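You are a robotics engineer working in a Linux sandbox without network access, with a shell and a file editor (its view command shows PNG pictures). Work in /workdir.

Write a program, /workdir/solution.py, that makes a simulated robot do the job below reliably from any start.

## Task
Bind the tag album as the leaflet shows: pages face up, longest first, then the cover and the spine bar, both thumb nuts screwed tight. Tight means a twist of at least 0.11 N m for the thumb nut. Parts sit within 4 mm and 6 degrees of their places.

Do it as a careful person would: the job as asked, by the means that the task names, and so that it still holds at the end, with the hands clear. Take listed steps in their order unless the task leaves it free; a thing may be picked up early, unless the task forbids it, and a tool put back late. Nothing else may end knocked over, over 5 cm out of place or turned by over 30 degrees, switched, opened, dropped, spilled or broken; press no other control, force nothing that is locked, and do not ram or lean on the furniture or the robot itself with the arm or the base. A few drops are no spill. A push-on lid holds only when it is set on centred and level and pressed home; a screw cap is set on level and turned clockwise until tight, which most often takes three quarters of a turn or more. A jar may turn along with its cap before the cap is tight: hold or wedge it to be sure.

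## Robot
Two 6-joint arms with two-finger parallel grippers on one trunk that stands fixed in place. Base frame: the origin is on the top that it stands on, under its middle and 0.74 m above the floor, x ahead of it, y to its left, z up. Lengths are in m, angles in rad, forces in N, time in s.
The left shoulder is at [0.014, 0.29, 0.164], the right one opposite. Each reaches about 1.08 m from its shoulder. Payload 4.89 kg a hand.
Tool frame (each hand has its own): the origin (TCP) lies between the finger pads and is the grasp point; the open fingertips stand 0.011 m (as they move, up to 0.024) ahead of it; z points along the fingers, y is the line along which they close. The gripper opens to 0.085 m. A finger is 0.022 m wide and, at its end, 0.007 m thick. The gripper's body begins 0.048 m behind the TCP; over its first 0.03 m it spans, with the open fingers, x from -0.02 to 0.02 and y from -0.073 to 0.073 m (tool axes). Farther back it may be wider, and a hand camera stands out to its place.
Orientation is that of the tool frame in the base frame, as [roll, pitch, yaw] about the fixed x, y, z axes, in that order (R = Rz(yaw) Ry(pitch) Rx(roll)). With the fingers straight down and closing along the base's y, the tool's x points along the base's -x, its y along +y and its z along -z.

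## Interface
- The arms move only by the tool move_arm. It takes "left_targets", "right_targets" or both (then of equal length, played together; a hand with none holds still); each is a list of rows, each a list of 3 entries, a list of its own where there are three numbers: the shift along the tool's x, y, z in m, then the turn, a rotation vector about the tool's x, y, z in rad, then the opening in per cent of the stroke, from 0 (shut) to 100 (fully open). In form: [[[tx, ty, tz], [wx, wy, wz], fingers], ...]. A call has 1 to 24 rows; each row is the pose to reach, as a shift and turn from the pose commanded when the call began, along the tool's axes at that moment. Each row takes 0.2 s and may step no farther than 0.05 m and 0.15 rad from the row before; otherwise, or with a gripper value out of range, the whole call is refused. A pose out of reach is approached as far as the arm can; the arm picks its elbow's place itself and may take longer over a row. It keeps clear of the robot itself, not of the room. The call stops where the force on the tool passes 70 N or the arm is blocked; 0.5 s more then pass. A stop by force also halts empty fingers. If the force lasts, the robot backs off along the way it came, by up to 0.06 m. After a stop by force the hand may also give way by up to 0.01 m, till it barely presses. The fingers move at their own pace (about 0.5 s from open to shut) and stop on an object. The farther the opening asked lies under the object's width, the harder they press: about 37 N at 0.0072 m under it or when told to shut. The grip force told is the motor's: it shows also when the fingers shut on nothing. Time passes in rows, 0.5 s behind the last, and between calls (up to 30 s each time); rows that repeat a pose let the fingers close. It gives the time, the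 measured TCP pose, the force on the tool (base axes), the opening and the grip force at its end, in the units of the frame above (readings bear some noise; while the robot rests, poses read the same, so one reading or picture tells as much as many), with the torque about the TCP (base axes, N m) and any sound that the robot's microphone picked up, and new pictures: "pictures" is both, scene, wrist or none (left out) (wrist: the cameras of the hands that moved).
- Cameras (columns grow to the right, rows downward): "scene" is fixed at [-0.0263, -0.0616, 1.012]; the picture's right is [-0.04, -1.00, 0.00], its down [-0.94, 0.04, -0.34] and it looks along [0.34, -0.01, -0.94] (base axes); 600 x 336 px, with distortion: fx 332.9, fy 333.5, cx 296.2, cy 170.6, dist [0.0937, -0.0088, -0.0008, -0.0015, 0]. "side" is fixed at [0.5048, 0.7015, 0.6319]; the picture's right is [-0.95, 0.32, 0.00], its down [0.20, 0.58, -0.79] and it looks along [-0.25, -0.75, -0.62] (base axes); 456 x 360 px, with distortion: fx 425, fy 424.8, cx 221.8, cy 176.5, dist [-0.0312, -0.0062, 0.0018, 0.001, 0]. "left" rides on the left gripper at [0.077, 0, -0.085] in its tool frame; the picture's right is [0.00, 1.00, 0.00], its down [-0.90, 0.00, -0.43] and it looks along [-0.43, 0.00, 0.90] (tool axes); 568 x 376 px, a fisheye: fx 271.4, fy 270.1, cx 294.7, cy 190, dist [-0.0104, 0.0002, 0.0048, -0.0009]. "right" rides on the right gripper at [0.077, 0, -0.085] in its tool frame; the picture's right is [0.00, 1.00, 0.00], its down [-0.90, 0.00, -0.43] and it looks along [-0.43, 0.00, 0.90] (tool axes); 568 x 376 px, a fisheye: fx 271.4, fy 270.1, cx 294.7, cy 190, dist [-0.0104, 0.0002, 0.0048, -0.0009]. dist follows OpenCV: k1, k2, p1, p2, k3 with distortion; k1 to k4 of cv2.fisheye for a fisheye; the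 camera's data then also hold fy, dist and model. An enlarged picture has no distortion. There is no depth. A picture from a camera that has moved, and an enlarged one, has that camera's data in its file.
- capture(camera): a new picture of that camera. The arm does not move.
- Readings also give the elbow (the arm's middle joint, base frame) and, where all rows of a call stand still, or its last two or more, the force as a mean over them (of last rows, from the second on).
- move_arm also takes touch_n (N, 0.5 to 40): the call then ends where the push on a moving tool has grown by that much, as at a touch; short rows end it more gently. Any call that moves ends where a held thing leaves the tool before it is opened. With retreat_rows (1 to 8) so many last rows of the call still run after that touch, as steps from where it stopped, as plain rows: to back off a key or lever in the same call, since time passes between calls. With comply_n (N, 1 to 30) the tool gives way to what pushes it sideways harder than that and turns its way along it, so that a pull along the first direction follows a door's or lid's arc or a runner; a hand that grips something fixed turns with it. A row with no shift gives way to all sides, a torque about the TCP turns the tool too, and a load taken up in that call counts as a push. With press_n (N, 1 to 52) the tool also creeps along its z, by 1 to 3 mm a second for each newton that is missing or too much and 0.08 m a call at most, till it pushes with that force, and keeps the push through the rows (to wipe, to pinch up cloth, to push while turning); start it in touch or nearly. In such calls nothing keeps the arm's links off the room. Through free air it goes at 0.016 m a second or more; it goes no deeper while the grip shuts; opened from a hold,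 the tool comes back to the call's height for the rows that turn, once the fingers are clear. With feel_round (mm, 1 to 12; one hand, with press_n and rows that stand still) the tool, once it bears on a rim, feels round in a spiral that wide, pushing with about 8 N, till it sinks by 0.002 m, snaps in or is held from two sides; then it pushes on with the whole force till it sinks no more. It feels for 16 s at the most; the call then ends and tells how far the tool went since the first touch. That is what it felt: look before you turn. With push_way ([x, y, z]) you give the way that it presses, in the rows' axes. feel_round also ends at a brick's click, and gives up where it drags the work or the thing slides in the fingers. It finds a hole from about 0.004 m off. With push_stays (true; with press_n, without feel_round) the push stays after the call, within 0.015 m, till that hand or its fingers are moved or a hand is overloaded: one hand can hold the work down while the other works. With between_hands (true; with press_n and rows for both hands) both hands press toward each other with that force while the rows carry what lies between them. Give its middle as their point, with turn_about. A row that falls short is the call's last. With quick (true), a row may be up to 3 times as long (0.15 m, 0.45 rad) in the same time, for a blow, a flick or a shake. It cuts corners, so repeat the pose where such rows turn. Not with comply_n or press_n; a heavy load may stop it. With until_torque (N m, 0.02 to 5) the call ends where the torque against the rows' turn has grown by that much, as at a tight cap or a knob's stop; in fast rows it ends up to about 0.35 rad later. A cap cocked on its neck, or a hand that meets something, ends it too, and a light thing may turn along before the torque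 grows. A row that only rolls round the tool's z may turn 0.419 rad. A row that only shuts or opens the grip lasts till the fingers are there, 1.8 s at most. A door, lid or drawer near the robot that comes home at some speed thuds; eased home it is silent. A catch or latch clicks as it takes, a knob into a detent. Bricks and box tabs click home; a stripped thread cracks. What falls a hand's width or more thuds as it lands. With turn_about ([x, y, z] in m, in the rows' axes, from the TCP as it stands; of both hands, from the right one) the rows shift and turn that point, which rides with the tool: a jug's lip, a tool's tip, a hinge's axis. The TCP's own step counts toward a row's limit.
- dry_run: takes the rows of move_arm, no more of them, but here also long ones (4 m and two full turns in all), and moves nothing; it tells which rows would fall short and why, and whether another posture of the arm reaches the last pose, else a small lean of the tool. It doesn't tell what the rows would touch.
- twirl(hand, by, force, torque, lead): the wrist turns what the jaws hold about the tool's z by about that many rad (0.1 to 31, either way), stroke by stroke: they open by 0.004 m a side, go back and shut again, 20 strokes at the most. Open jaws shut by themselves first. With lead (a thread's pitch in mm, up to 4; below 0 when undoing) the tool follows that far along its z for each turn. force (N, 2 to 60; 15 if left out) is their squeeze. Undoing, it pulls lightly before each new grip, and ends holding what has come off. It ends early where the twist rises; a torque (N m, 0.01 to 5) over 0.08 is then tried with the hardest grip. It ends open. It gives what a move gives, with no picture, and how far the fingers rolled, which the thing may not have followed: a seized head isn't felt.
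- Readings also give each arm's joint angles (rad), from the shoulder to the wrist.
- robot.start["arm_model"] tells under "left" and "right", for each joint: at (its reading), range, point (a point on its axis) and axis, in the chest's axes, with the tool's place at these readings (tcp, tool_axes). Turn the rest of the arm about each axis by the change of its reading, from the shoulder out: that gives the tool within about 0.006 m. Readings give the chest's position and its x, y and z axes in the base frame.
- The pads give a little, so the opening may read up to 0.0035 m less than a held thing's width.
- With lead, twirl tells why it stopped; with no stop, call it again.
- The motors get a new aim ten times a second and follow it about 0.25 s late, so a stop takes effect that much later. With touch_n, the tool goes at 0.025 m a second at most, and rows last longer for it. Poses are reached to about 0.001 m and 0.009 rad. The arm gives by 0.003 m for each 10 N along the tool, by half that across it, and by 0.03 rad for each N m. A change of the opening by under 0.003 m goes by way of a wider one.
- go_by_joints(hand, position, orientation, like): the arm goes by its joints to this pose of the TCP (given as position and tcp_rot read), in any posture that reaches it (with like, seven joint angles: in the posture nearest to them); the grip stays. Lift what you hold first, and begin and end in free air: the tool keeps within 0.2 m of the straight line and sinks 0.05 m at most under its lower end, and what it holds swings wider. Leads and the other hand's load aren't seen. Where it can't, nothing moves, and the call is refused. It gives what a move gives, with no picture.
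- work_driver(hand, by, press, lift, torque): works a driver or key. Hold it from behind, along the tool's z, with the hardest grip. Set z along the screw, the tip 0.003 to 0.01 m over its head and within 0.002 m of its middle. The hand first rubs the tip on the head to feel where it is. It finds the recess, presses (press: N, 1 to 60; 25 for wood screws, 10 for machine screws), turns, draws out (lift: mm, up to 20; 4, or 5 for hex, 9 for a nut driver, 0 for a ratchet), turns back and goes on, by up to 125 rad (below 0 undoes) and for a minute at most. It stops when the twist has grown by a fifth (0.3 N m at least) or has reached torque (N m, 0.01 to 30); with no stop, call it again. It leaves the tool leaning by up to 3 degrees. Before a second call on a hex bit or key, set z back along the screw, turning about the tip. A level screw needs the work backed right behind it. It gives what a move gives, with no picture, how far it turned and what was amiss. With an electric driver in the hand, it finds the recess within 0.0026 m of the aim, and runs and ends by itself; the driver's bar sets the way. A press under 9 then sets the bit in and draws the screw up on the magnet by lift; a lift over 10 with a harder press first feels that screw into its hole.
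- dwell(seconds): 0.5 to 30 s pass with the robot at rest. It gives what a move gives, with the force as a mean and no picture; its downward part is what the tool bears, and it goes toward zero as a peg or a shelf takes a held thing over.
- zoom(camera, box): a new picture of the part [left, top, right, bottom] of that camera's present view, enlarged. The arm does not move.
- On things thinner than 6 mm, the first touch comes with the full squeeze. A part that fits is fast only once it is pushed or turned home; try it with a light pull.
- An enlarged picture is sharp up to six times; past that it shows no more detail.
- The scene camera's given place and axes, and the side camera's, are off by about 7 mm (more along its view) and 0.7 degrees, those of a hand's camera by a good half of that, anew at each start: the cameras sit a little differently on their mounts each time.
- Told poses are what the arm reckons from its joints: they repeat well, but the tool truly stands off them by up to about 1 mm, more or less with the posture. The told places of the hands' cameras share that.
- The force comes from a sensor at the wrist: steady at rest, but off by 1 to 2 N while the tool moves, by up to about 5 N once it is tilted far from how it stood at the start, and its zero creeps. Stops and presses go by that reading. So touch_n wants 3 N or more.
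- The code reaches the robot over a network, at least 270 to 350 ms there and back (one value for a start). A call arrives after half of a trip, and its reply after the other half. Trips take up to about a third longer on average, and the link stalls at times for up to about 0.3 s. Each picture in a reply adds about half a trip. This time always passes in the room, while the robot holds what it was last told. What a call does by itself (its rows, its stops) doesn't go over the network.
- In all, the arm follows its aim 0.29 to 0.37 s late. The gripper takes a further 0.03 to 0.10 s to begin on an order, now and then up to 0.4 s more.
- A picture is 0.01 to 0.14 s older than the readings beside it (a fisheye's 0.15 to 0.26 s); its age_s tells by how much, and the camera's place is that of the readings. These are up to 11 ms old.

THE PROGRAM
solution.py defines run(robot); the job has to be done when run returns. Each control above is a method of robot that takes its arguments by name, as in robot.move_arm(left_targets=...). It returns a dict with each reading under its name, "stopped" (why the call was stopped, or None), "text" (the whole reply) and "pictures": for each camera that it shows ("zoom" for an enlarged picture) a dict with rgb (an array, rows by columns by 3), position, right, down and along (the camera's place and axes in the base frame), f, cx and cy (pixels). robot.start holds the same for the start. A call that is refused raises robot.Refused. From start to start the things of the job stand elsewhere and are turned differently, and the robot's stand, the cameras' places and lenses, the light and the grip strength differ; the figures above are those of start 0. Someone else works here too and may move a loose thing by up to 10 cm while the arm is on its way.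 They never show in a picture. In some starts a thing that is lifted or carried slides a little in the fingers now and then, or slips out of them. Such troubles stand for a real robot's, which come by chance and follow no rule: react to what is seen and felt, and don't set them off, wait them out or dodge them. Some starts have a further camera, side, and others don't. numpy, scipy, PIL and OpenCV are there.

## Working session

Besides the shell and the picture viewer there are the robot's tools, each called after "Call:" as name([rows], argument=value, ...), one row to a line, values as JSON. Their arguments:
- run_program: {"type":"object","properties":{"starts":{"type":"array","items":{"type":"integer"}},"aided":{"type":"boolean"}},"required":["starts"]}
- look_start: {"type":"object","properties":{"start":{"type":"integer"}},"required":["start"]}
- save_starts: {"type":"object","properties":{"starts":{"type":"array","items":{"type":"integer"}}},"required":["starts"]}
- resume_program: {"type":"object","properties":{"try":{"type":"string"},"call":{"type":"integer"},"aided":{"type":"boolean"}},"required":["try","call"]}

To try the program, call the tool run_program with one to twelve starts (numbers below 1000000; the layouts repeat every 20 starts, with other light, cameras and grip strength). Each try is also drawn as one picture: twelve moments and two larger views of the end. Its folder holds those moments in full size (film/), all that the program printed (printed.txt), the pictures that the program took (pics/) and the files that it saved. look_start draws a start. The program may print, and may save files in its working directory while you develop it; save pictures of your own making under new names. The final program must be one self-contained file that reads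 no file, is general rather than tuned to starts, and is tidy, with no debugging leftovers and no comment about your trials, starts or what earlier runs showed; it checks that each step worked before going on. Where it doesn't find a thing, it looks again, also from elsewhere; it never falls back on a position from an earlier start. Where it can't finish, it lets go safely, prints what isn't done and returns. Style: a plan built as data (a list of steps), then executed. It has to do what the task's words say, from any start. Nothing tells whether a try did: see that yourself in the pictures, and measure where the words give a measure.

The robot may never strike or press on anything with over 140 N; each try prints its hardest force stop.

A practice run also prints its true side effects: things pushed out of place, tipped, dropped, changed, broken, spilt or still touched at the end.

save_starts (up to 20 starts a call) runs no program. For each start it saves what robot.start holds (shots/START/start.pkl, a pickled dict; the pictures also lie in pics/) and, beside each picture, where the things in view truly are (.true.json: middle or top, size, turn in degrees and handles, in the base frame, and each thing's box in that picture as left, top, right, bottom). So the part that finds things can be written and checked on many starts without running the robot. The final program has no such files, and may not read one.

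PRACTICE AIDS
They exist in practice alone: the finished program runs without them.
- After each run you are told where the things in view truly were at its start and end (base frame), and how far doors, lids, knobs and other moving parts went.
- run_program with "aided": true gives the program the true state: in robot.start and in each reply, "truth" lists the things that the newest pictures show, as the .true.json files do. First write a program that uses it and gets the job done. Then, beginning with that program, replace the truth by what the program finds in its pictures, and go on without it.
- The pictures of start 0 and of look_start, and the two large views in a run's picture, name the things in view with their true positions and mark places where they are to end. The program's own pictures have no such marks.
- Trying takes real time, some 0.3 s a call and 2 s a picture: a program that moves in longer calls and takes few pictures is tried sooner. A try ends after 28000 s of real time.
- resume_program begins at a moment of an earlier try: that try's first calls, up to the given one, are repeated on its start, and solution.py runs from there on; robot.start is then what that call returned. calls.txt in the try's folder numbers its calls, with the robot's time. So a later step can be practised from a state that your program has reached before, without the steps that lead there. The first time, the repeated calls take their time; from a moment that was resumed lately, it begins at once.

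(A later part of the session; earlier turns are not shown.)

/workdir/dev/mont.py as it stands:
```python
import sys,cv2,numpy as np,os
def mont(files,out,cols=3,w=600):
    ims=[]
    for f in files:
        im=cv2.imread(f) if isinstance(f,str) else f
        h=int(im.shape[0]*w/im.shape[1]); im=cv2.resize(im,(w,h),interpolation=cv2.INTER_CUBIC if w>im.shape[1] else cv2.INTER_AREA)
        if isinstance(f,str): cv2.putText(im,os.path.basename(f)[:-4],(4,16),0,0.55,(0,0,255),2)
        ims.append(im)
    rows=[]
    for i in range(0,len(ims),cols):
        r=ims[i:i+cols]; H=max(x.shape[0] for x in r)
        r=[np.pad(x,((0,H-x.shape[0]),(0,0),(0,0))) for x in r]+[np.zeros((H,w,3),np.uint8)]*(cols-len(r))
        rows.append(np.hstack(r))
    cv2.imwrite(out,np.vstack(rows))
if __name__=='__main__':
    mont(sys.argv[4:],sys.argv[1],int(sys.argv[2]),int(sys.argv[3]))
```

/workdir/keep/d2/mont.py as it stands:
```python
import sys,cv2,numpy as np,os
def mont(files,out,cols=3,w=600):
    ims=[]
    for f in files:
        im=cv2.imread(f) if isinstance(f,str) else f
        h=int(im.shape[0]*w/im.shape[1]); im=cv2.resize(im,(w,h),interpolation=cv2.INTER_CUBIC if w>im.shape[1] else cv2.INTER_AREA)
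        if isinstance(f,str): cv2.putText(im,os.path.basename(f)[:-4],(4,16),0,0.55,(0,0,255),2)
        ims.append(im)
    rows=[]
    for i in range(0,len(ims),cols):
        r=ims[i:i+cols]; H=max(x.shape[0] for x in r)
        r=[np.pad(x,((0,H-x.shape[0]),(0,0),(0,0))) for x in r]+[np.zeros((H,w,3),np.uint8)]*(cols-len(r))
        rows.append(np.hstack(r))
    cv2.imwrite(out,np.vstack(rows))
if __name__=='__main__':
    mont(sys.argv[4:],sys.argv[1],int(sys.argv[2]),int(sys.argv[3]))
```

View /tmp/m.png

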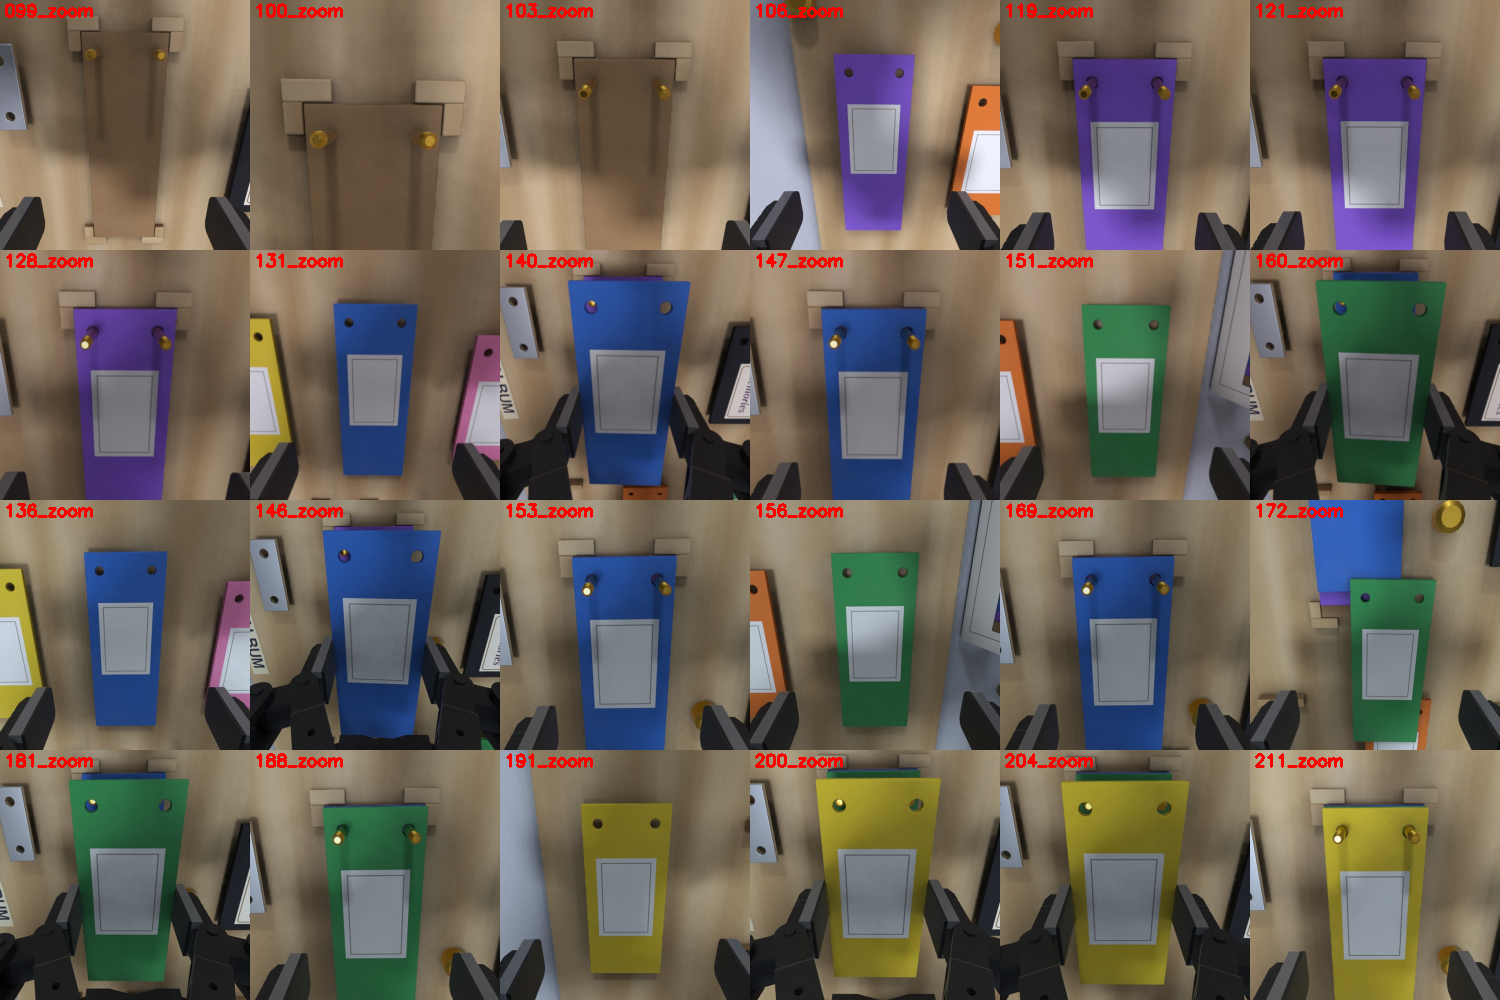

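View /tmp/m3.png

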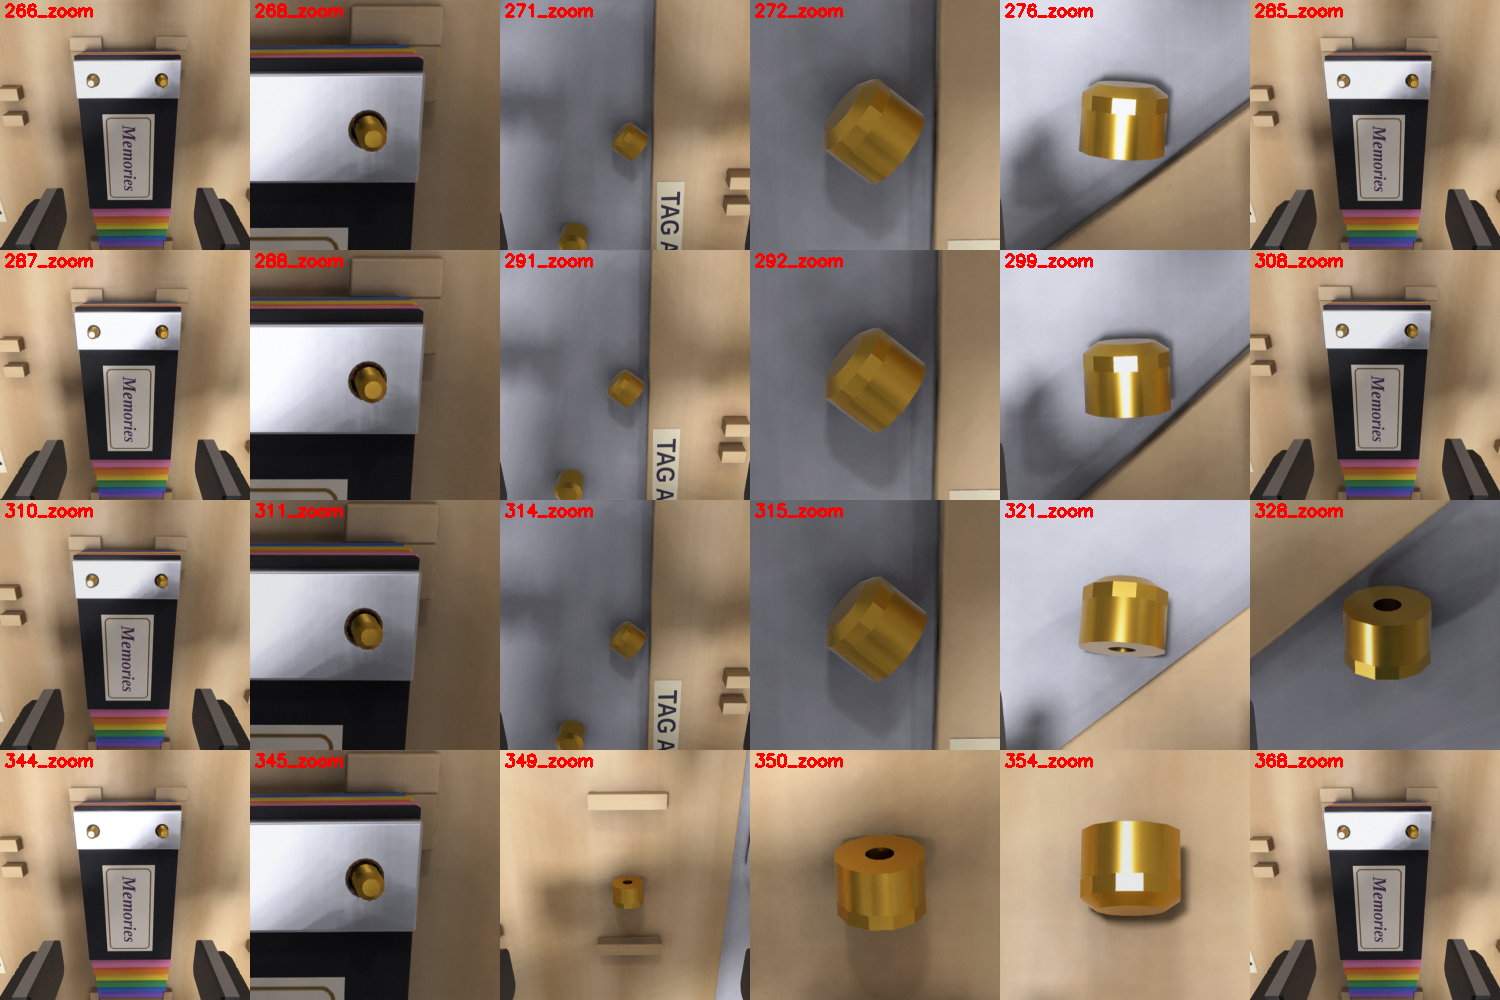

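Call:
run_program(starts=[4200,4301,4402,4504,4605,4706,4807,4908,5011,5112,5215,5316], aided=false)

```text
start 4200: the program ran to its end; ended at 885 s after 414 calls; force stops 0; side effects: none; picture: runs/029_start4200/film.png
truly, at the start (base frame, m): album page middle [0.205, -0.17, 0.019], turned -90.0 degrees; album page middle [0.305, 0.26, 0.019], turned -90.0 degrees; album page middle [0.405, -0.17, 0.019], turned -90.0 degrees; album page middle [0.205, 0.26, 0.019], turned -90.0 degrees; album page middle [0.305, -0.17, 0.019], turned -90.0 degrees; album page middle [0.405, 0.26, 0.019], turned -90.0 degrees; album cover middle [0.39, 0.045, 0.019], turned -90.0 degrees; spine bar middle [0.195, 0.095, 0.019], turned 0.0 degrees; thumb nut middle [0.057, 0.08, 0.007], turned 95.0 degrees; thumb nut middle [0.221, -0.05, 0.015], turned 7.0 degrees; tag album leaflet middle [0.57, 0.045, 0.133], turned -90.0 degrees; orange paper pad middle [0.585, -0.47, 0.013], turned -89.0 degrees; green paper pad middle [0.585, -0.3, 0.008], turned -89.0 degrees; tag album board middle [0.305, 0.045, 0.009], turned -90.0 degrees; white paper pad middle [0.585, 0.39, 0.015], turned -91.0 degrees; album back middle [0.275, 0.045, 0.031], turned -90.0 degrees
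truly, at the end (base frame, m): album page middle [0.276, 0.051, 0.016], turned -89.0 degrees; album page middle [0.276, 0.056, 0.02], turned -90.0 degrees; album page middle [0.276, 0.061, 0.024], turned -89.0 degrees; album page middle [0.277, 0.066, 0.028], turned -89.0 degrees; album page middle [0.276, 0.071, 0.032], turned -89.0 degrees; album page middle [0.277, 0.076, 0.036], turned -88.0 degrees; album cover middle [0.277, 0.081, 0.04], turned -88.0 degrees; spine bar middle [0.275, 0.119, 0.044], turned -88.0 degrees; thumb nut middle [0.258, 0.119, 0.053], turned -80.0 degrees; thumb nut middle [0.294, 0.119, 0.053], turned -148.0 degrees; green paper pad middle [0.585, -0.3, 0.008], turned -89.0 degrees; tag album leaflet middle [0.57, 0.045, 0.133], turned -90.0 degrees; tag album board middle [0.305, 0.045, 0.009], turned -90.0 degrees; album back middle [0.275, 0.046, 0.031], turned -90.0 degrees; orange paper pad middle [0.585, -0.47, 0.013], turned -89.0 degrees
done: make room for one hand to work
done: calibrate the right hand's camera
done: find the parts
done: measure the back with the right hand
done: calibrate the left hand's camera
done: measure the back with the left hand
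done: put page 1 on the posts
done: put page 2 on the posts
done: put page 3 on the posts
done: put page 4 on the posts
done: put page 5 on the posts
done: put page 6 on the posts
done: put the cover on
done: put the spine bar on
done: screw the first nut tight
done: screw the second nut tight
done: check the first nut again
done: take the hand away

start 4301: the program ran to its end; ended at 939 s after 434 calls; force stops 0; side effects: none; picture: runs/029_start4301/film.png
truly, at the start (base frame, m): album page middle [0.255, -0.12, 0.019], turned -90.0 degrees; album page middle [0.355, 0.31, 0.019], turned -90.0 degrees; album page middle [0.455, -0.12, 0.019], turned -90.0 degrees; album page middle [0.255, 0.31, 0.019], turned -90.0 degrees; album page middle [0.355, -0.12, 0.019], turned -90.0 degrees; album page middle [0.455, 0.31, 0.019], turned -90.0 degrees; album cover middle [0.44, 0.095, 0.019], turned -90.0 degrees; spine bar middle [0.245, 0.145, 0.019], turned 0.0 degrees; thumb nut middle [0.134, -0.035, 0.007], turned 129.0 degrees; thumb nut middle [0.161, -0.108, 0.007], turned -83.0 degrees; tag album leaflet middle [0.62, 0.095, 0.133], turned -90.0 degrees; green paper pad middle [0.635, -0.25, 0.008], turned -89.0 degrees; orange paper pad middle [0.635, -0.42, 0.013], turned -89.0 degrees; white paper pad middle [0.635, 0.44, 0.015], turned -91.0 degrees; tag album board middle [0.355, 0.095, 0.009], turned -90.0 degrees; album back middle [0.325, 0.095, 0.031], turned -90.0 degrees
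truly, at the end (base frame, m): album page middle [0.324, 0.1, 0.016], turned -90.0 degrees; album page middle [0.325, 0.105, 0.02], turned -90.0 degrees; album page middle [0.324, 0.11, 0.024], turned -90.0 degrees; album page middle [0.324, 0.115, 0.028], turned -90.0 degrees; album page middle [0.324, 0.12, 0.032], turned -90.0 degrees; album page middle [0.325, 0.125, 0.036], turned -90.0 degrees; album cover middle [0.324, 0.13, 0.04], turned -90.0 degrees; spine bar middle [0.324, 0.168, 0.044], turned -90.0 degrees; thumb nut middle [0.306, 0.168, 0.053], turned -170.0 degrees; thumb nut middle [0.342, 0.168, 0.053], turned -74.0 degrees; green paper pad middle [0.635, -0.25, 0.008], turned -89.0 degrees; tag album board middle [0.355, 0.095, 0.009], turned -90.0 degrees; album back middle [0.324, 0.095, 0.031], turned -90.0 degrees; tag album leaflet middle [0.62, 0.095, 0.133], turned -90.0 degrees; orange paper pad middle [0.635, -0.42, 0.013], turned -89.0 degrees
done: make room for one hand to work
done: calibrate the right hand's camera
done: find the parts
done: measure the back with the right hand
done: calibrate the left hand's camera
done: measure the back with the left hand
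done: put page 1 on the posts
done: put page 2 on the posts
done: put page 3 on the posts
done: put page 4 on the posts
done: put page 5 on the posts
done: put page 6 on the posts
done: put the cover on
done: put the spine bar on
done: screw the first nut tight
done: screw the second nut tight
done: check the first nut again
done: take the hand away

start 4402: the program ran to its end; ended at 886 s after 391 calls; force stops 0; side effects: none; picture: runs/029_start4402/film.png
truly, at the start (base frame, m): album page middle [0.255, -0.17, 0.019], turned -90.0 degrees; album page middle [0.355, 0.26, 0.019], turned -90.0 degrees; album page middle [0.455, -0.17, 0.019], turned -90.0 degrees; album page middle [0.255, 0.26, 0.019], turned -90.0 degrees; album page middle [0.355, -0.17, 0.019], turned -90.0 degrees; album page middle [0.455, 0.26, 0.019], turned -90.0 degrees; album cover middle [0.44, 0.045, 0.019], turned -90.0 degrees; spine bar middle [0.245, 0.095, 0.019], turned 0.0 degrees; thumb nut middle [0.263, -0.052, 0.015], turned 60.0 degrees; thumb nut middle [0.23, 0.148, 0.015], turned 175.0 degrees; tag album leaflet middle [0.62, 0.045, 0.133], turned -90.0 degrees; orange paper pad middle [0.635, -0.47, 0.013], turned -89.0 degrees; green paper pad middle [0.635, -0.3, 0.008], turned -90.0 degrees; tag album board middle [0.355, 0.045, 0.009], turned -90.0 degrees; white paper pad middle [0.635, 0.39, 0.015], turned -91.0 degrees; album back middle [0.325, 0.045, 0.031], turned -90.0 degrees
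truly, at the end (base frame, m): album page middle [0.325, 0.051, 0.016], turned -90.0 degrees; album page middle [0.325, 0.056, 0.02], turned -90.0 degrees; album page middle [0.326, 0.061, 0.024], turned -90.0 degrees; album page middle [0.326, 0.066, 0.028], turned -90.0 degrees; album page middle [0.325, 0.071, 0.032], turned -90.0 degrees; album page middle [0.325, 0.075, 0.036], turned -90.0 degrees; album cover middle [0.325, 0.081, 0.04], turned -89.0 degrees; spine bar middle [0.325, 0.119, 0.044], turned -89.0 degrees; thumb nut middle [0.344, 0.119, 0.053], turned 36.0 degrees; thumb nut middle [0.308, 0.119, 0.053], turned 139.0 degrees; tag album board middle [0.355, 0.045, 0.009], turned -90.0 degrees; album back middle [0.325, 0.046, 0.031], turned -90.0 degrees; green paper pad middle [0.635, -0.3, 0.008], turned -90.0 degrees; tag album leaflet middle [0.62, 0.045, 0.133], turned -90.0 degrees
done: make room for one hand to work
done: calibrate the right hand's camera
done: find the parts
done: measure the back with the right hand
done: calibrate the left hand's camera
done: measure the back with the left hand
done: put page 1 on the posts
done: put page 2 on the posts
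done: put page 3 on the posts
done: put page 4 on the posts
done: put page 5 on the posts
done: put page 6 on the posts
done: put the cover on
done: put the spine bar on
done: screw the first nut tight
done: screw the second nut tight
done: check the first nut again
done: take the hand away

start 4504: the program ran to its end; ended at 863 s after 379 calls; force stops 0; side effects: none; picture: runs/029_start4504/film.png
truly, at the start (base frame, m): album page middle [0.255, -0.12, 0.019], turned -90.0 degrees; album page middle [0.355, 0.31, 0.019], turned -90.0 degrees; album page middle [0.455, -0.12, 0.019], turned -90.0 degrees; album page middle [0.255, 0.31, 0.019], turned -90.0 degrees; album page middle [0.355, -0.12, 0.019], turned -90.0 degrees; album page middle [0.455, 0.31, 0.019], turned -90.0 degrees; album cover middle [0.44, 0.095, 0.019], turned -90.0 degrees; spine bar middle [0.245, 0.145, 0.019], turned 0.0 degrees; thumb nut middle [0.146, 0.087, 0.007], turned -102.0 degrees; thumb nut middle [0.213, 0.053, 0.015], turned 6.0 degrees; tag album leaflet middle [0.62, 0.095, 0.133], turned -90.0 degrees; green paper pad middle [0.635, -0.25, 0.008], turned -90.0 degrees; orange paper pad middle [0.635, -0.42, 0.013], turned -89.0 degrees; tag album board middle [0.355, 0.095, 0.009], turned -90.0 degrees; white paper pad middle [0.635, 0.44, 0.015], turned -91.0 degrees; album back middle [0.325, 0.095, 0.031], turned -90.0 degrees
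truly, at the end (base frame, m): album page middle [0.324, 0.1, 0.016], turned -90.0 degrees; album page middle [0.324, 0.105, 0.02], turned -90.0 degrees; album page middle [0.324, 0.11, 0.024], turned -90.0 degrees; album page middle [0.324, 0.115, 0.028], turned -90.0 degrees; album page middle [0.324, 0.119, 0.032], turned -90.0 degrees; album page middle [0.324, 0.124, 0.036], turned -90.0 degrees; album cover middle [0.324, 0.129, 0.04], turned -91.0 degrees; spine bar middle [0.325, 0.167, 0.044], turned -90.0 degrees; thumb nut middle [0.307, 0.167, 0.053], turned -142.0 degrees; thumb nut middle [0.343, 0.167, 0.053], turned -155.0 degrees; green paper pad middle [0.635, -0.25, 0.008], turned -90.0 degrees; tag album board middle [0.355, 0.095, 0.009], turned -90.0 degrees; album back middle [0.325, 0.094, 0.031], turned -90.0 degrees; tag album leaflet middle [0.62, 0.095, 0.133], turned -90.0 degrees; orange paper pad middle [0.635, -0.42, 0.013], turned -89.0 degrees
done: make room for one hand to work
done: calibrate the right hand's camera
done: find the parts
done: measure the back with the right hand
done: calibrate the left hand's camera
done: measure the back with the left hand
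done: put page 1 on the posts
done: put page 2 on the posts
done: put page 3 on the posts
done: put page 4 on the posts
done: put page 5 on the posts
done: put page 6 on the posts
done: put the cover on
done: put the spine bar on
done: screw the first nut tight
done: screw the second nut tight
done: check the first nut again
done: take the hand away

start 4605: the program ran to its end; ended at 878 s after 380 calls; force stops 0; side effects: none; picture: runs/029_start4605/film.png
truly, at the start (base frame, m): album page middle [0.255, -0.12, 0.019], turned -90.0 degrees; album page middle [0.355, 0.31, 0.019], turned -90.0 degrees; album page middle [0.455, -0.12, 0.019], turned -90.0 degrees; album page middle [0.255, 0.31, 0.019], turned -90.0 degrees; album page middle [0.355, -0.12, 0.019], turned -90.0 degrees; album page middle [0.455, 0.31, 0.019], turned -90.0 degrees; album cover middle [0.44, 0.095, 0.019], turned -90.0 degrees; spine bar middle [0.245, 0.145, 0.019], turned 0.0 degrees; thumb nut middle [0.171, -0.082, 0.007], turned 146.0 degrees; thumb nut middle [0.388, 0.004, 0.015], turned 62.0 degrees; tag album leaflet middle [0.62, 0.095, 0.133], turned -90.0 degrees; green paper pad middle [0.635, -0.25, 0.008], turned -89.0 degrees; orange paper pad middle [0.635, -0.42, 0.013], turned -89.0 degrees; tag album board middle [0.355, 0.095, 0.009], turned -90.0 degrees; white paper pad middle [0.635, 0.44, 0.015], turned -91.0 degrees; album back middle [0.325, 0.095, 0.031], turned -90.0 degrees
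truly, at the end (base frame, m): album page middle [0.325, 0.1, 0.016], turned -90.0 degrees; album page middle [0.325, 0.105, 0.02], turned -90.0 degrees; album page middle [0.326, 0.11, 0.024], turned -90.0 degrees; album page middle [0.325, 0.115, 0.028], turned -90.0 degrees; album page middle [0.326, 0.12, 0.032], turned -90.0 degrees; album page middle [0.325, 0.125, 0.036], turned -90.0 degrees; album cover middle [0.325, 0.13, 0.04], turned -90.0 degrees; spine bar middle [0.325, 0.168, 0.044], turned -90.0 degrees; thumb nut middle [0.307, 0.168, 0.053], turned 145.0 degrees; thumb nut middle [0.343, 0.168, 0.053], turned 49.0 degrees; green paper pad middle [0.635, -0.25, 0.008], turned -89.0 degrees; tag album board middle [0.355, 0.095, 0.009], turned -90.0 degrees; album back middle [0.325, 0.095, 0.031], turned -90.0 degrees; tag album leaflet middle [0.62, 0.095, 0.133], turned -90.0 degrees; orange paper pad middle [0.635, -0.42, 0.013], turned -89.0 degrees
done: make room for one hand to work
done: calibrate the right hand's camera
done: find the parts
done: measure the back with the right hand
done: calibrate the left hand's camera
done: measure the back with the left hand
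done: put page 1 on the posts
done: put page 2 on the posts
done: put page 3 on the posts
done: put page 4 on the posts
done: put page 5 on the posts
done: put page 6 on the posts
done: put the cover on
done: put the spine bar on
done: screw the first nut tight
done: screw the second nut tight
done: check the first nut again
done: take the hand away

start 4706: the program ran to its end; ended at 909 s after 378 calls; force stops 0; side effects: none; picture: runs/029_start4706/film.png
truly, at the start (base frame, m): album page middle [0.255, -0.12, 0.019], turned -90.0 degrees; album page middle [0.355, 0.31, 0.019], turned -90.0 degrees; album page middle [0.455, -0.12, 0.019], turned -90.0 degrees; album page middle [0.255, 0.31, 0.019], turned -90.0 degrees; album page middle [0.355, -0.12, 0.019], turned -90.0 degrees; album page middle [0.455, 0.31, 0.019], turned -90.0 degrees; album cover middle [0.44, 0.095, 0.019], turned -90.0 degrees; spine bar middle [0.245, 0.145, 0.019], turned 0.0 degrees; thumb nut middle [0.156, 0.169, 0.007], turned -85.0 degrees; thumb nut middle [0.185, -0.011, 0.01], turned -40.0 degrees; tag album leaflet middle [0.62, 0.095, 0.133], turned -90.0 degrees; green paper pad middle [0.635, -0.25, 0.008], turned -90.0 degrees; white paper pad middle [0.635, 0.44, 0.015], turned -91.0 degrees; orange paper pad middle [0.635, -0.42, 0.013], turned -89.0 degrees; tag album board middle [0.355, 0.095, 0.009], turned -90.0 degrees; album back middle [0.325, 0.095, 0.031], turned -90.0 degrees
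truly, at the end (base frame, m): album page middle [0.326, 0.1, 0.016], turned -90.0 degrees; album page middle [0.326, 0.105, 0.02], turned -90.0 degrees; album page middle [0.326, 0.11, 0.024], turned -90.0 degrees; album page middle [0.327, 0.115, 0.028], turned -89.0 degrees; album page middle [0.327, 0.12, 0.032], turned -89.0 degrees; album page middle [0.327, 0.125, 0.036], turned -89.0 degrees; album cover middle [0.327, 0.13, 0.04], turned -89.0 degrees; spine bar middle [0.326, 0.168, 0.044], turned -90.0 degrees; thumb nut middle [0.308, 0.168, 0.053], turned -126.0 degrees; thumb nut middle [0.344, 0.168, 0.053], turned 25.0 degrees; green paper pad middle [0.635, -0.25, 0.008], turned -90.0 degrees; tag album board middle [0.355, 0.095, 0.009], turned -90.0 degrees; album back middle [0.325, 0.095, 0.031], turned -90.0 degrees; tag album leaflet middle [0.62, 0.095, 0.133], turned -90.0 degrees; orange paper pad middle [0.635, -0.42, 0.013], turned -89.0 degrees
done: make room for one hand to work
done: calibrate the right hand's camera
done: find the parts
done: measure the back with the right hand
done: calibrate the left hand's camera
done: measure the back with the left hand
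done: put page 1 on the posts
done: put page 2 on the posts
done: put page 3 on the posts
done: put page 4 on the posts
done: put page 5 on the posts
done: put page 6 on the posts
done: put the cover on
done: put the spine bar on
done: screw the first nut tight
done: screw the second nut tight
done: check the first nut again
done: take the hand away

start 4807: the program ran to its end; ended at 843 s after 380 calls; force stops 0; side effects: none; picture: runs/029_start4807/film.png
truly, at the start (base frame, m): album page middle [0.255, -0.12, 0.019], turned -90.0 degrees; album page middle [0.355, 0.31, 0.019], turned -90.0 degrees; album page middle [0.455, -0.12, 0.019], turned -90.0 degrees; album page middle [0.255, 0.31, 0.019], turned -90.0 degrees; album page middle [0.355, -0.12, 0.019], turned -90.0 degrees; album page middle [0.455, 0.31, 0.019], turned -90.0 degrees; album cover middle [0.44, 0.095, 0.019], turned -90.0 degrees; spine bar middle [0.245, 0.145, 0.019], turned 0.0 degrees; thumb nut middle [0.165, -0.098, 0.007], turned -172.0 degrees; thumb nut middle [0.368, -0.018, 0.015], turned 1.0 degrees; tag album leaflet middle [0.62, 0.095, 0.133], turned -90.0 degrees; tag album board middle [0.355, 0.095, 0.009], turned -90.0 degrees; album back middle [0.325, 0.095, 0.031], turned -90.0 degrees; green paper pad middle [0.635, -0.25, 0.008], turned -89.0 degrees; orange paper pad middle [0.635, -0.42, 0.013], turned -89.0 degrees; white paper pad middle [0.635, 0.44, 0.015], turned -91.0 degrees
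truly, at the end (base frame, m): album page middle [0.326, 0.1, 0.016], turned -90.0 degrees; album page middle [0.327, 0.105, 0.02], turned -90.0 degrees; album page middle [0.327, 0.11, 0.024], turned -89.0 degrees; album page middle [0.326, 0.115, 0.028], turned -89.0 degrees; album page middle [0.326, 0.12, 0.032], turned -89.0 degrees; album page middle [0.327, 0.125, 0.036], turned -89.0 degrees; album cover middle [0.327, 0.13, 0.04], turned -89.0 degrees; spine bar middle [0.326, 0.168, 0.044], turned -91.0 degrees; thumb nut middle [0.308, 0.168, 0.053], turned -164.0 degrees; thumb nut middle [0.344, 0.168, 0.053], turned -21.0 degrees; green paper pad middle [0.635, -0.25, 0.008], turned -89.0 degrees; tag album board middle [0.355, 0.095, 0.009], turned -90.0 degrees; album back middle [0.325, 0.095, 0.031], turned -90.0 degrees; tag album leaflet middle [0.62, 0.095, 0.133], turned -90.0 degrees; orange paper pad middle [0.635, -0.42, 0.013], turned -89.0 degrees
done: make room for one hand to work
done: calibrate the right hand's camera
done: find the parts
done: measure the back with the right hand
done: calibrate the left hand's camera
done: measure the back with the left hand
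done: put page 1 on the posts
done: put page 2 on the posts
done: put page 3 on the posts
done: put page 4 on the posts
done: put page 5 on the posts
done: put page 6 on the posts
done: put the cover on
done: put the spine bar on
done: screw the first nut tight
done: screw the second nut tight
done: check the first nut again
done: take the hand away

start 4908: the program ran to its end; ended at 914 s after 410 calls; force stops 0; side effects: none; picture: runs/029_start4908/film.png
truly, at the start (base frame, m): album page middle [0.255, -0.12, 0.019], turned -90.0 degrees; album page middle [0.355, 0.31, 0.019], turned -90.0 degrees; album page middle [0.455, -0.12, 0.019], turned -90.0 degrees; album page middle [0.255, 0.31, 0.019], turned -90.0 degrees; album page middle [0.355, -0.12, 0.019], turned -90.0 degrees; album page middle [0.455, 0.31, 0.019], turned -90.0 degrees; album cover middle [0.44, 0.095, 0.019], turned -90.0 degrees; spine bar middle [0.245, 0.145, 0.019], turned 0.0 degrees; thumb nut middle [0.124, 0.032, 0.007], turned -7.0 degrees; thumb nut middle [0.226, 0.091, 0.015], turned -8.0 degrees; tag album leaflet middle [0.62, 0.095, 0.133], turned -90.0 degrees; green paper pad middle [0.635, -0.25, 0.008], turned -90.0 degrees; orange paper pad middle [0.635, -0.42, 0.013], turned -89.0 degrees; tag album board middle [0.355, 0.095, 0.009], turned -90.0 degrees; album back middle [0.325, 0.095, 0.031], turned -90.0 degrees; white paper pad middle [0.635, 0.44, 0.015], turned -91.0 degrees
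truly, at the end (base frame, m): album page middle [0.325, 0.1, 0.016], turned -90.0 degrees; album page middle [0.326, 0.105, 0.02], turned -90.0 degrees; album page middle [0.326, 0.11, 0.024], turned -90.0 degrees; album page middle [0.325, 0.115, 0.028], turned -90.0 degrees; album page middle [0.326, 0.12, 0.032], turned -90.0 degrees; album page middle [0.326, 0.125, 0.036], turned -90.0 degrees; album cover middle [0.326, 0.13, 0.04], turned -90.0 degrees; spine bar middle [0.325, 0.168, 0.044], turned -90.0 degrees; thumb nut middle [0.307, 0.168, 0.053], turned -33.0 degrees; thumb nut middle [0.343, 0.168, 0.053], turned -30.0 degrees; green paper pad middle [0.635, -0.25, 0.008], turned -90.0 degrees; tag album board middle [0.355, 0.095, 0.009], turned -90.0 degrees; album back middle [0.325, 0.095, 0.031], turned -90.0 degrees; tag album leaflet middle [0.62, 0.095, 0.133], turned -90.0 degrees; orange paper pad middle [0.635, -0.42, 0.013], turned -89.0 degrees
done: make room for one hand to work
done: calibrate the right hand's camera
done: find the parts
done: measure the back with the right hand
done: calibrate the left hand's camera
done: measure the back with the left hand
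done: put page 1 on the posts
done: put page 2 on the posts
done: put page 3 on the posts
done: put page 4 on the posts
done: put page 5 on the posts
done: put page 6 on the posts
done: put the cover on
done: put the spine bar on
done: screw the first nut tight
trouble (screw the second nut tight): the nut is no longer where it was
done: screw the second nut tight
done: check the first nut again
done: take the hand away

start 5011: the program ran to its end; ended at 815 s after 361 calls; force stops 0; side effects: none; picture: runs/029_start5011/film.png
truly, at the start (base frame, m): album page middle [0.255, -0.12, 0.019], turned -90.0 degrees; album page middle [0.355, 0.31, 0.019], turned -90.0 degrees; album page middle [0.455, -0.12, 0.019], turned -90.0 degrees; album page middle [0.255, 0.31, 0.019], turned -90.0 degrees; album page middle [0.355, -0.12, 0.019], turned -90.0 degrees; album page middle [0.455, 0.31, 0.019], turned -90.0 degrees; album cover middle [0.44, 0.095, 0.019], turned -90.0 degrees; spine bar middle [0.245, 0.145, 0.019], turned 0.0 degrees; thumb nut middle [0.201, 0.014, 0.015], turned 135.0 degrees; thumb nut middle [0.478, -0.012, 0.015], turned 85.0 degrees; tag album leaflet middle [0.62, 0.095, 0.133], turned -90.0 degrees; orange paper pad middle [0.635, -0.42, 0.013], turned -89.0 degrees; green paper pad middle [0.635, -0.25, 0.008], turned -89.0 degrees; tag album board middle [0.355, 0.095, 0.009], turned -90.0 degrees; album back middle [0.325, 0.095, 0.031], turned -90.0 degrees; white paper pad middle [0.635, 0.44, 0.015], turned -91.0 degrees
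truly, at the end (base frame, m): album page middle [0.325, 0.101, 0.016], turned -90.0 degrees; album page middle [0.326, 0.106, 0.02], turned -90.0 degrees; album page middle [0.326, 0.111, 0.024], turned -90.0 degrees; album page middle [0.326, 0.116, 0.028], turned -90.0 degrees; album page middle [0.325, 0.121, 0.032], turned -90.0 degrees; album page middle [0.326, 0.126, 0.036], turned -90.0 degrees; album cover middle [0.325, 0.131, 0.04], turned -90.0 degrees; spine bar middle [0.325, 0.168, 0.044], turned -90.0 degrees; thumb nut middle [0.307, 0.169, 0.053], turned 111.0 degrees; thumb nut middle [0.343, 0.169, 0.053], turned 79.0 degrees; green paper pad middle [0.635, -0.25, 0.008], turned -89.0 degrees; tag album board middle [0.355, 0.095, 0.009], turned -90.0 degrees; album back middle [0.325, 0.096, 0.031], turned -90.0 degrees; tag album leaflet middle [0.62, 0.095, 0.133], turned -90.0 degrees; orange paper pad middle [0.635, -0.42, 0.013], turned -89.0 degrees
done: make room for one hand to work
done: calibrate the right hand's camera
done: find the parts
done: measure the back with the right hand
done: calibrate the left hand's camera
done: measure the back with the left hand
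done: put page 1 on the posts
done: put page 2 on the posts
done: put page 3 on the posts
done: put page 4 on the posts
done: put page 5 on the posts
done: put page 6 on the posts
done: put the cover on
done: put the spine bar on
done: screw the first nut tight
done: screw the second nut tight
done: check the first nut again
done: take the hand away

start 5112: the program ran to its end; ended at 892 s after 386 calls; force stops 0; side effects: none; picture: runs/029_start5112/film.png
truly, at the start (base frame, m): album page middle [0.255, -0.12, 0.019], turned -90.0 degrees; album page middle [0.355, 0.31, 0.019], turned -90.0 degrees; album page middle [0.455, -0.12, 0.019], turned -90.0 degrees; album page middle [0.255, 0.31, 0.019], turned -90.0 degrees; album page middle [0.355, -0.12, 0.019], turned -90.0 degrees; album page middle [0.455, 0.31, 0.019], turned -90.0 degrees; album cover middle [0.44, 0.095, 0.019], turned -90.0 degrees; spine bar middle [0.245, 0.145, 0.019], turned 0.0 degrees; thumb nut middle [0.186, -0.164, 0.007], turned -58.0 degrees; thumb nut middle [0.157, 0.118, 0.007], turned -158.0 degrees; tag album leaflet middle [0.62, 0.095, 0.133], turned -90.0 degrees; orange paper pad middle [0.635, -0.42, 0.013], turned -89.0 degrees; green paper pad middle [0.635, -0.25, 0.008], turned -89.0 degrees; tag album board middle [0.355, 0.095, 0.009], turned -90.0 degrees; album back middle [0.325, 0.095, 0.031], turned -90.0 degrees; white paper pad middle [0.635, 0.44, 0.015], turned -91.0 degrees
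truly, at the end (base frame, m): album page middle [0.325, 0.101, 0.016], turned -90.0 degrees; album page middle [0.326, 0.106, 0.02], turned -90.0 degrees; album page middle [0.325, 0.111, 0.024], turned -90.0 degrees; album page middle [0.326, 0.116, 0.028], turned -90.0 degrees; album page middle [0.326, 0.121, 0.032], turned -90.0 degrees; album page middle [0.325, 0.126, 0.036], turned -90.0 degrees; album cover middle [0.325, 0.131, 0.04], turned -90.0 degrees; spine bar middle [0.325, 0.169, 0.044], turned -90.0 degrees; thumb nut middle [0.343, 0.169, 0.053], turned -59.0 degrees; thumb nut middle [0.307, 0.169, 0.053], turned 163.0 degrees; green paper pad middle [0.635, -0.25, 0.008], turned -89.0 degrees; tag album board middle [0.355, 0.095, 0.009], turned -90.0 degrees; album back middle [0.325, 0.096, 0.031], turned -90.0 degrees; tag album leaflet middle [0.62, 0.095, 0.133], turned -90.0 degrees; orange paper pad middle [0.635, -0.42, 0.013], turned -89.0 degrees
done: make room for one hand to work
done: calibrate the right hand's camera
done: find the parts
done: measure the back with the right hand
done: calibrate the left hand's camera
done: measure the back with the left hand
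done: put page 1 on the posts
done: put page 2 on the posts
done: put page 3 on the posts
done: put page 4 on the posts
done: put page 5 on the posts
done: put page 6 on the posts
done: put the cover on
done: put the spine bar on
done: screw the first nut tight
done: screw the second nut tight
done: check the first nut again
done: take the hand away

start 5215: the program ran to its end; ended at 633 s after 453 calls; force stops 0; side effects: none; picture: runs/029_start5215/film.png
truly, at the start (base frame, m): album page middle [0.205, -0.12, 0.019], turned -90.0 degrees; album page middle [0.305, 0.31, 0.019], turned -90.0 degrees; album page middle [0.405, -0.12, 0.019], turned -90.0 degrees; album page middle [0.205, 0.31, 0.019], turned -90.0 degrees; album page middle [0.305, -0.12, 0.019], turned -90.0 degrees; album page middle [0.405, 0.31, 0.019], turned -90.0 degrees; album cover middle [0.39, 0.095, 0.019], turned -90.0 degrees; spine bar middle [0.195, 0.145, 0.019], turned 0.0 degrees; thumb nut middle [0.131, 0.177, 0.009], turned -131.0 degrees; thumb nut middle [0.095, 0.105, 0.007], turned 31.0 degrees; tag album leaflet middle [0.57, 0.095, 0.133], turned -90.0 degrees; green paper pad middle [0.585, -0.25, 0.008], turned -90.0 degrees; white paper pad middle [0.585, 0.44, 0.015], turned -91.0 degrees; orange paper pad middle [0.585, -0.42, 0.013], turned -89.0 degrees; tag album board middle [0.305, 0.095, 0.009], turned -90.0 degrees; album back middle [0.275, 0.095, 0.031], turned -90.0 degrees
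truly, at the end (base frame, m): album page middle [0.276, 0.101, 0.016], turned -90.0 degrees; album page middle [0.276, 0.106, 0.02], turned -90.0 degrees; album page middle [0.275, 0.111, 0.024], turned -90.0 degrees; album page middle [0.276, 0.116, 0.028], turned -89.0 degrees; album page middle [0.275, 0.121, 0.032], turned -90.0 degrees; album page middle [0.275, 0.126, 0.036], turned -90.0 degrees; album cover middle [0.275, 0.13, 0.04], turned -90.0 degrees; spine bar middle [0.275, 0.168, 0.044], turned -90.0 degrees; thumb nut middle [0.132, 0.178, 0.009], turned 59.0 degrees; thumb nut middle [0.095, 0.105, 0.007], turned 31.0 degrees; green paper pad middle [0.585, -0.25, 0.008], turned -90.0 degrees; tag album leaflet middle [0.57, 0.095, 0.133], turned -90.0 degrees; orange paper pad middle [0.585, -0.42, 0.013], turned -89.0 degrees; tag album board middle [0.305, 0.095, 0.009], turned -90.0 degrees; album back middle [0.275, 0.096, 0.031], turned -90.0 degrees
done: make room for one hand to work
done: calibrate the right hand's camera
done: find the parts
done: measure the back with the right hand
done: calibrate the left hand's camera
done: measure the back with the left hand
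done: put page 1 on the posts
done: put page 2 on the posts
done: put page 3 on the posts
done: put page 4 on the posts
done: put page 5 on the posts
done: put page 6 on the posts
done: put the cover on
done: put the spine bar on
trouble (screw the first nut tight): the part slipped out of the fingers
trouble (screw the first nut tight): something is in the fingers' way
trouble (screw the first nut tight): something is in the fingers' way
trouble (screw the first nut tight): something is in the fingers' way
trouble (screw the first nut tight): something is in the fingers' way
trouble (screw the first nut tight): something is in the fingers' way
trouble (screw the first nut tight): something is in the fingers' way
trouble (screw the first nut tight): something is in the fingers' way
trouble (screw the first nut tight): something is in the fingers' way
trouble (screw the first nut tight): something is in the fingers' way
NOT DONE: screw the first nut tight; screw the second nut tight; check the first nut again; take the hand away
done: let go
done: take the hand away

start 5316: the program ran to its end; ended at 866 s after 370 calls; force stops 0; side effects: none; picture: runs/029_start5316/film.png
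truly, at the start (base frame, m): album page middle [0.255, -0.12, 0.019], turned -90.0 degrees; album page middle [0.355, 0.31, 0.019], turned -90.0 degrees; album page middle [0.455, -0.12, 0.019], turned -90.0 degrees; album page middle [0.255, 0.31, 0.019], turned -90.0 degrees; album page middle [0.355, -0.12, 0.019], turned -90.0 degrees; album page middle [0.455, 0.31, 0.019], turned -90.0 degrees; album cover middle [0.44, 0.095, 0.019], turned -90.0 degrees; spine bar middle [0.245, 0.145, 0.019], turned 0.0 degrees; thumb nut middle [0.377, -0.215, 0.015], turned 97.0 degrees; thumb nut middle [0.199, 0.327, 0.015], turned 152.0 degrees; tag album leaflet middle [0.62, 0.095, 0.133], turned -90.0 degrees; orange paper pad middle [0.635, -0.42, 0.013], turned -89.0 degrees; green paper pad middle [0.635, -0.25, 0.008], turned -89.0 degrees; tag album board middle [0.355, 0.095, 0.009], turned -90.0 degrees; album back middle [0.325, 0.095, 0.031], turned -90.0 degrees; white paper pad middle [0.635, 0.44, 0.015], turned -91.0 degrees
truly, at the end (base frame, m): album page middle [0.326, 0.099, 0.016], turned -90.0 degrees; album page middle [0.325, 0.104, 0.02], turned -90.0 degrees; album page middle [0.325, 0.11, 0.024], turned -91.0 degrees; album page middle [0.325, 0.115, 0.028], turned -90.0 degrees; album page middle [0.325, 0.12, 0.032], turned -90.0 degrees; album page middle [0.325, 0.125, 0.036], turned -91.0 degrees; album cover middle [0.325, 0.129, 0.04], turned -90.0 degrees; spine bar middle [0.325, 0.167, 0.044], turned -90.0 degrees; thumb nut middle [0.343, 0.167, 0.053], turned 119.0 degrees; thumb nut middle [0.307, 0.168, 0.053], turned 115.0 degrees; green paper pad middle [0.635, -0.25, 0.008], turned -89.0 degrees; tag album board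 middle [0.355, 0.095, 0.009], turned -90.0 degrees; album back middle [0.325, 0.094, 0.031], turned -90.0 degrees; tag album leaflet middle [0.62, 0.095, 0.133], turned -90.0 degrees; orange paper pad middle [0.635, -0.42, 0.013], turned -89.0 degrees
done: make room for one hand to work
done: calibrate the right hand's camera
done: find the parts
done: measure the back with the right hand
done: calibrate the left hand's camera
done: measure the back with the left hand
done: put page 1 on the posts
done: put page 2 on the posts
done: put page 3 on the posts
done: put page 4 on the posts
done: put page 5 on the posts
done: put page 6 on the posts
done: put the cover on
done: put the spine bar on
done: screw the first nut tight
done: screw the second nut tight
done: check the first nut again
done: take the hand away
```

```bash
cd /workdir/runs/029_start5215; awk '{printf "%s:%s ", $1, substr($4,1,1)}' calls.txt | cut -c1450-2900; cd pics; ls *zoom.png | wc -l; python3 /workdir/dev/mont.py /tmp/m.png 8 190 $(ls *zoom.png | sed -n '52,115p')
```

```text
:z 261:m 262:z 263:z 264:d 265:m 266:z 267:z 268:d 269:d 270:d 271:d 272:d 273:d 274:m 275:m 276:z 277:m 278:m 279:m 280:m 281:m 282:m 283:m 284:z 285:m 286:z 287:z 288:d 289:m 290:z 291:z 292:d 293:d 294:d 295:d 296:m 297:m 298:z 299:m 300:m 301:m 302:m 303:m 304:m 305:m 306:z 307:m 308:z 309:z 310:d 311:m 312:z 313:z 314:d 315:d 316:m 317:m 318:z 319:m 320:m 321:m 322:m 323:m 324:m 325:m 326:z 327:m 328:z 329:z 330:d 331:m 332:z 333:z 334:d 335:m 336:m 337:z 338:m 339:m 340:m 341:m 342:m 343:m 344:m 345:z 346:m 347:z 348:z 349:d 350:m 351:z 352:z 353:d 354:d 355:d 356:d 357:d 358:d 359:m 360:m 361:z 362:m 363:m 364:m 365:m 366:m 367:m 368:m 369:z 370:m 371:z 372:z 373:d 374:m 375:z 376:z 377:d 378:d 379:d 380:d 381:m 382:m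 383:z 384:m 385:m 386:m 387:m 388:m 389:m 390:m 391:z 392:m 393:z 394:z 395:d 396:m 397:z 398:z 399:d 400:d 401:m 402:m 403:z 404:m 405:m 406:m 407:m 408:m 409:m 410:m 411:z 412:m 413:z 414:z 415:d 416:m 417:z 418:z 419:d 420:m 421:m 422:z 423:m 424:m 425:m 426:m 427:m 428:m 429:m 430:z 431:m 432:z 433:z 434:d 435:m 436:z 437:z 438:d 439:d 440:d 441:d 442:d 443:d 444:m 445:m 446:z 447:m 448:m 449:m 450:m 451:m 452:m 453:m 
109
```

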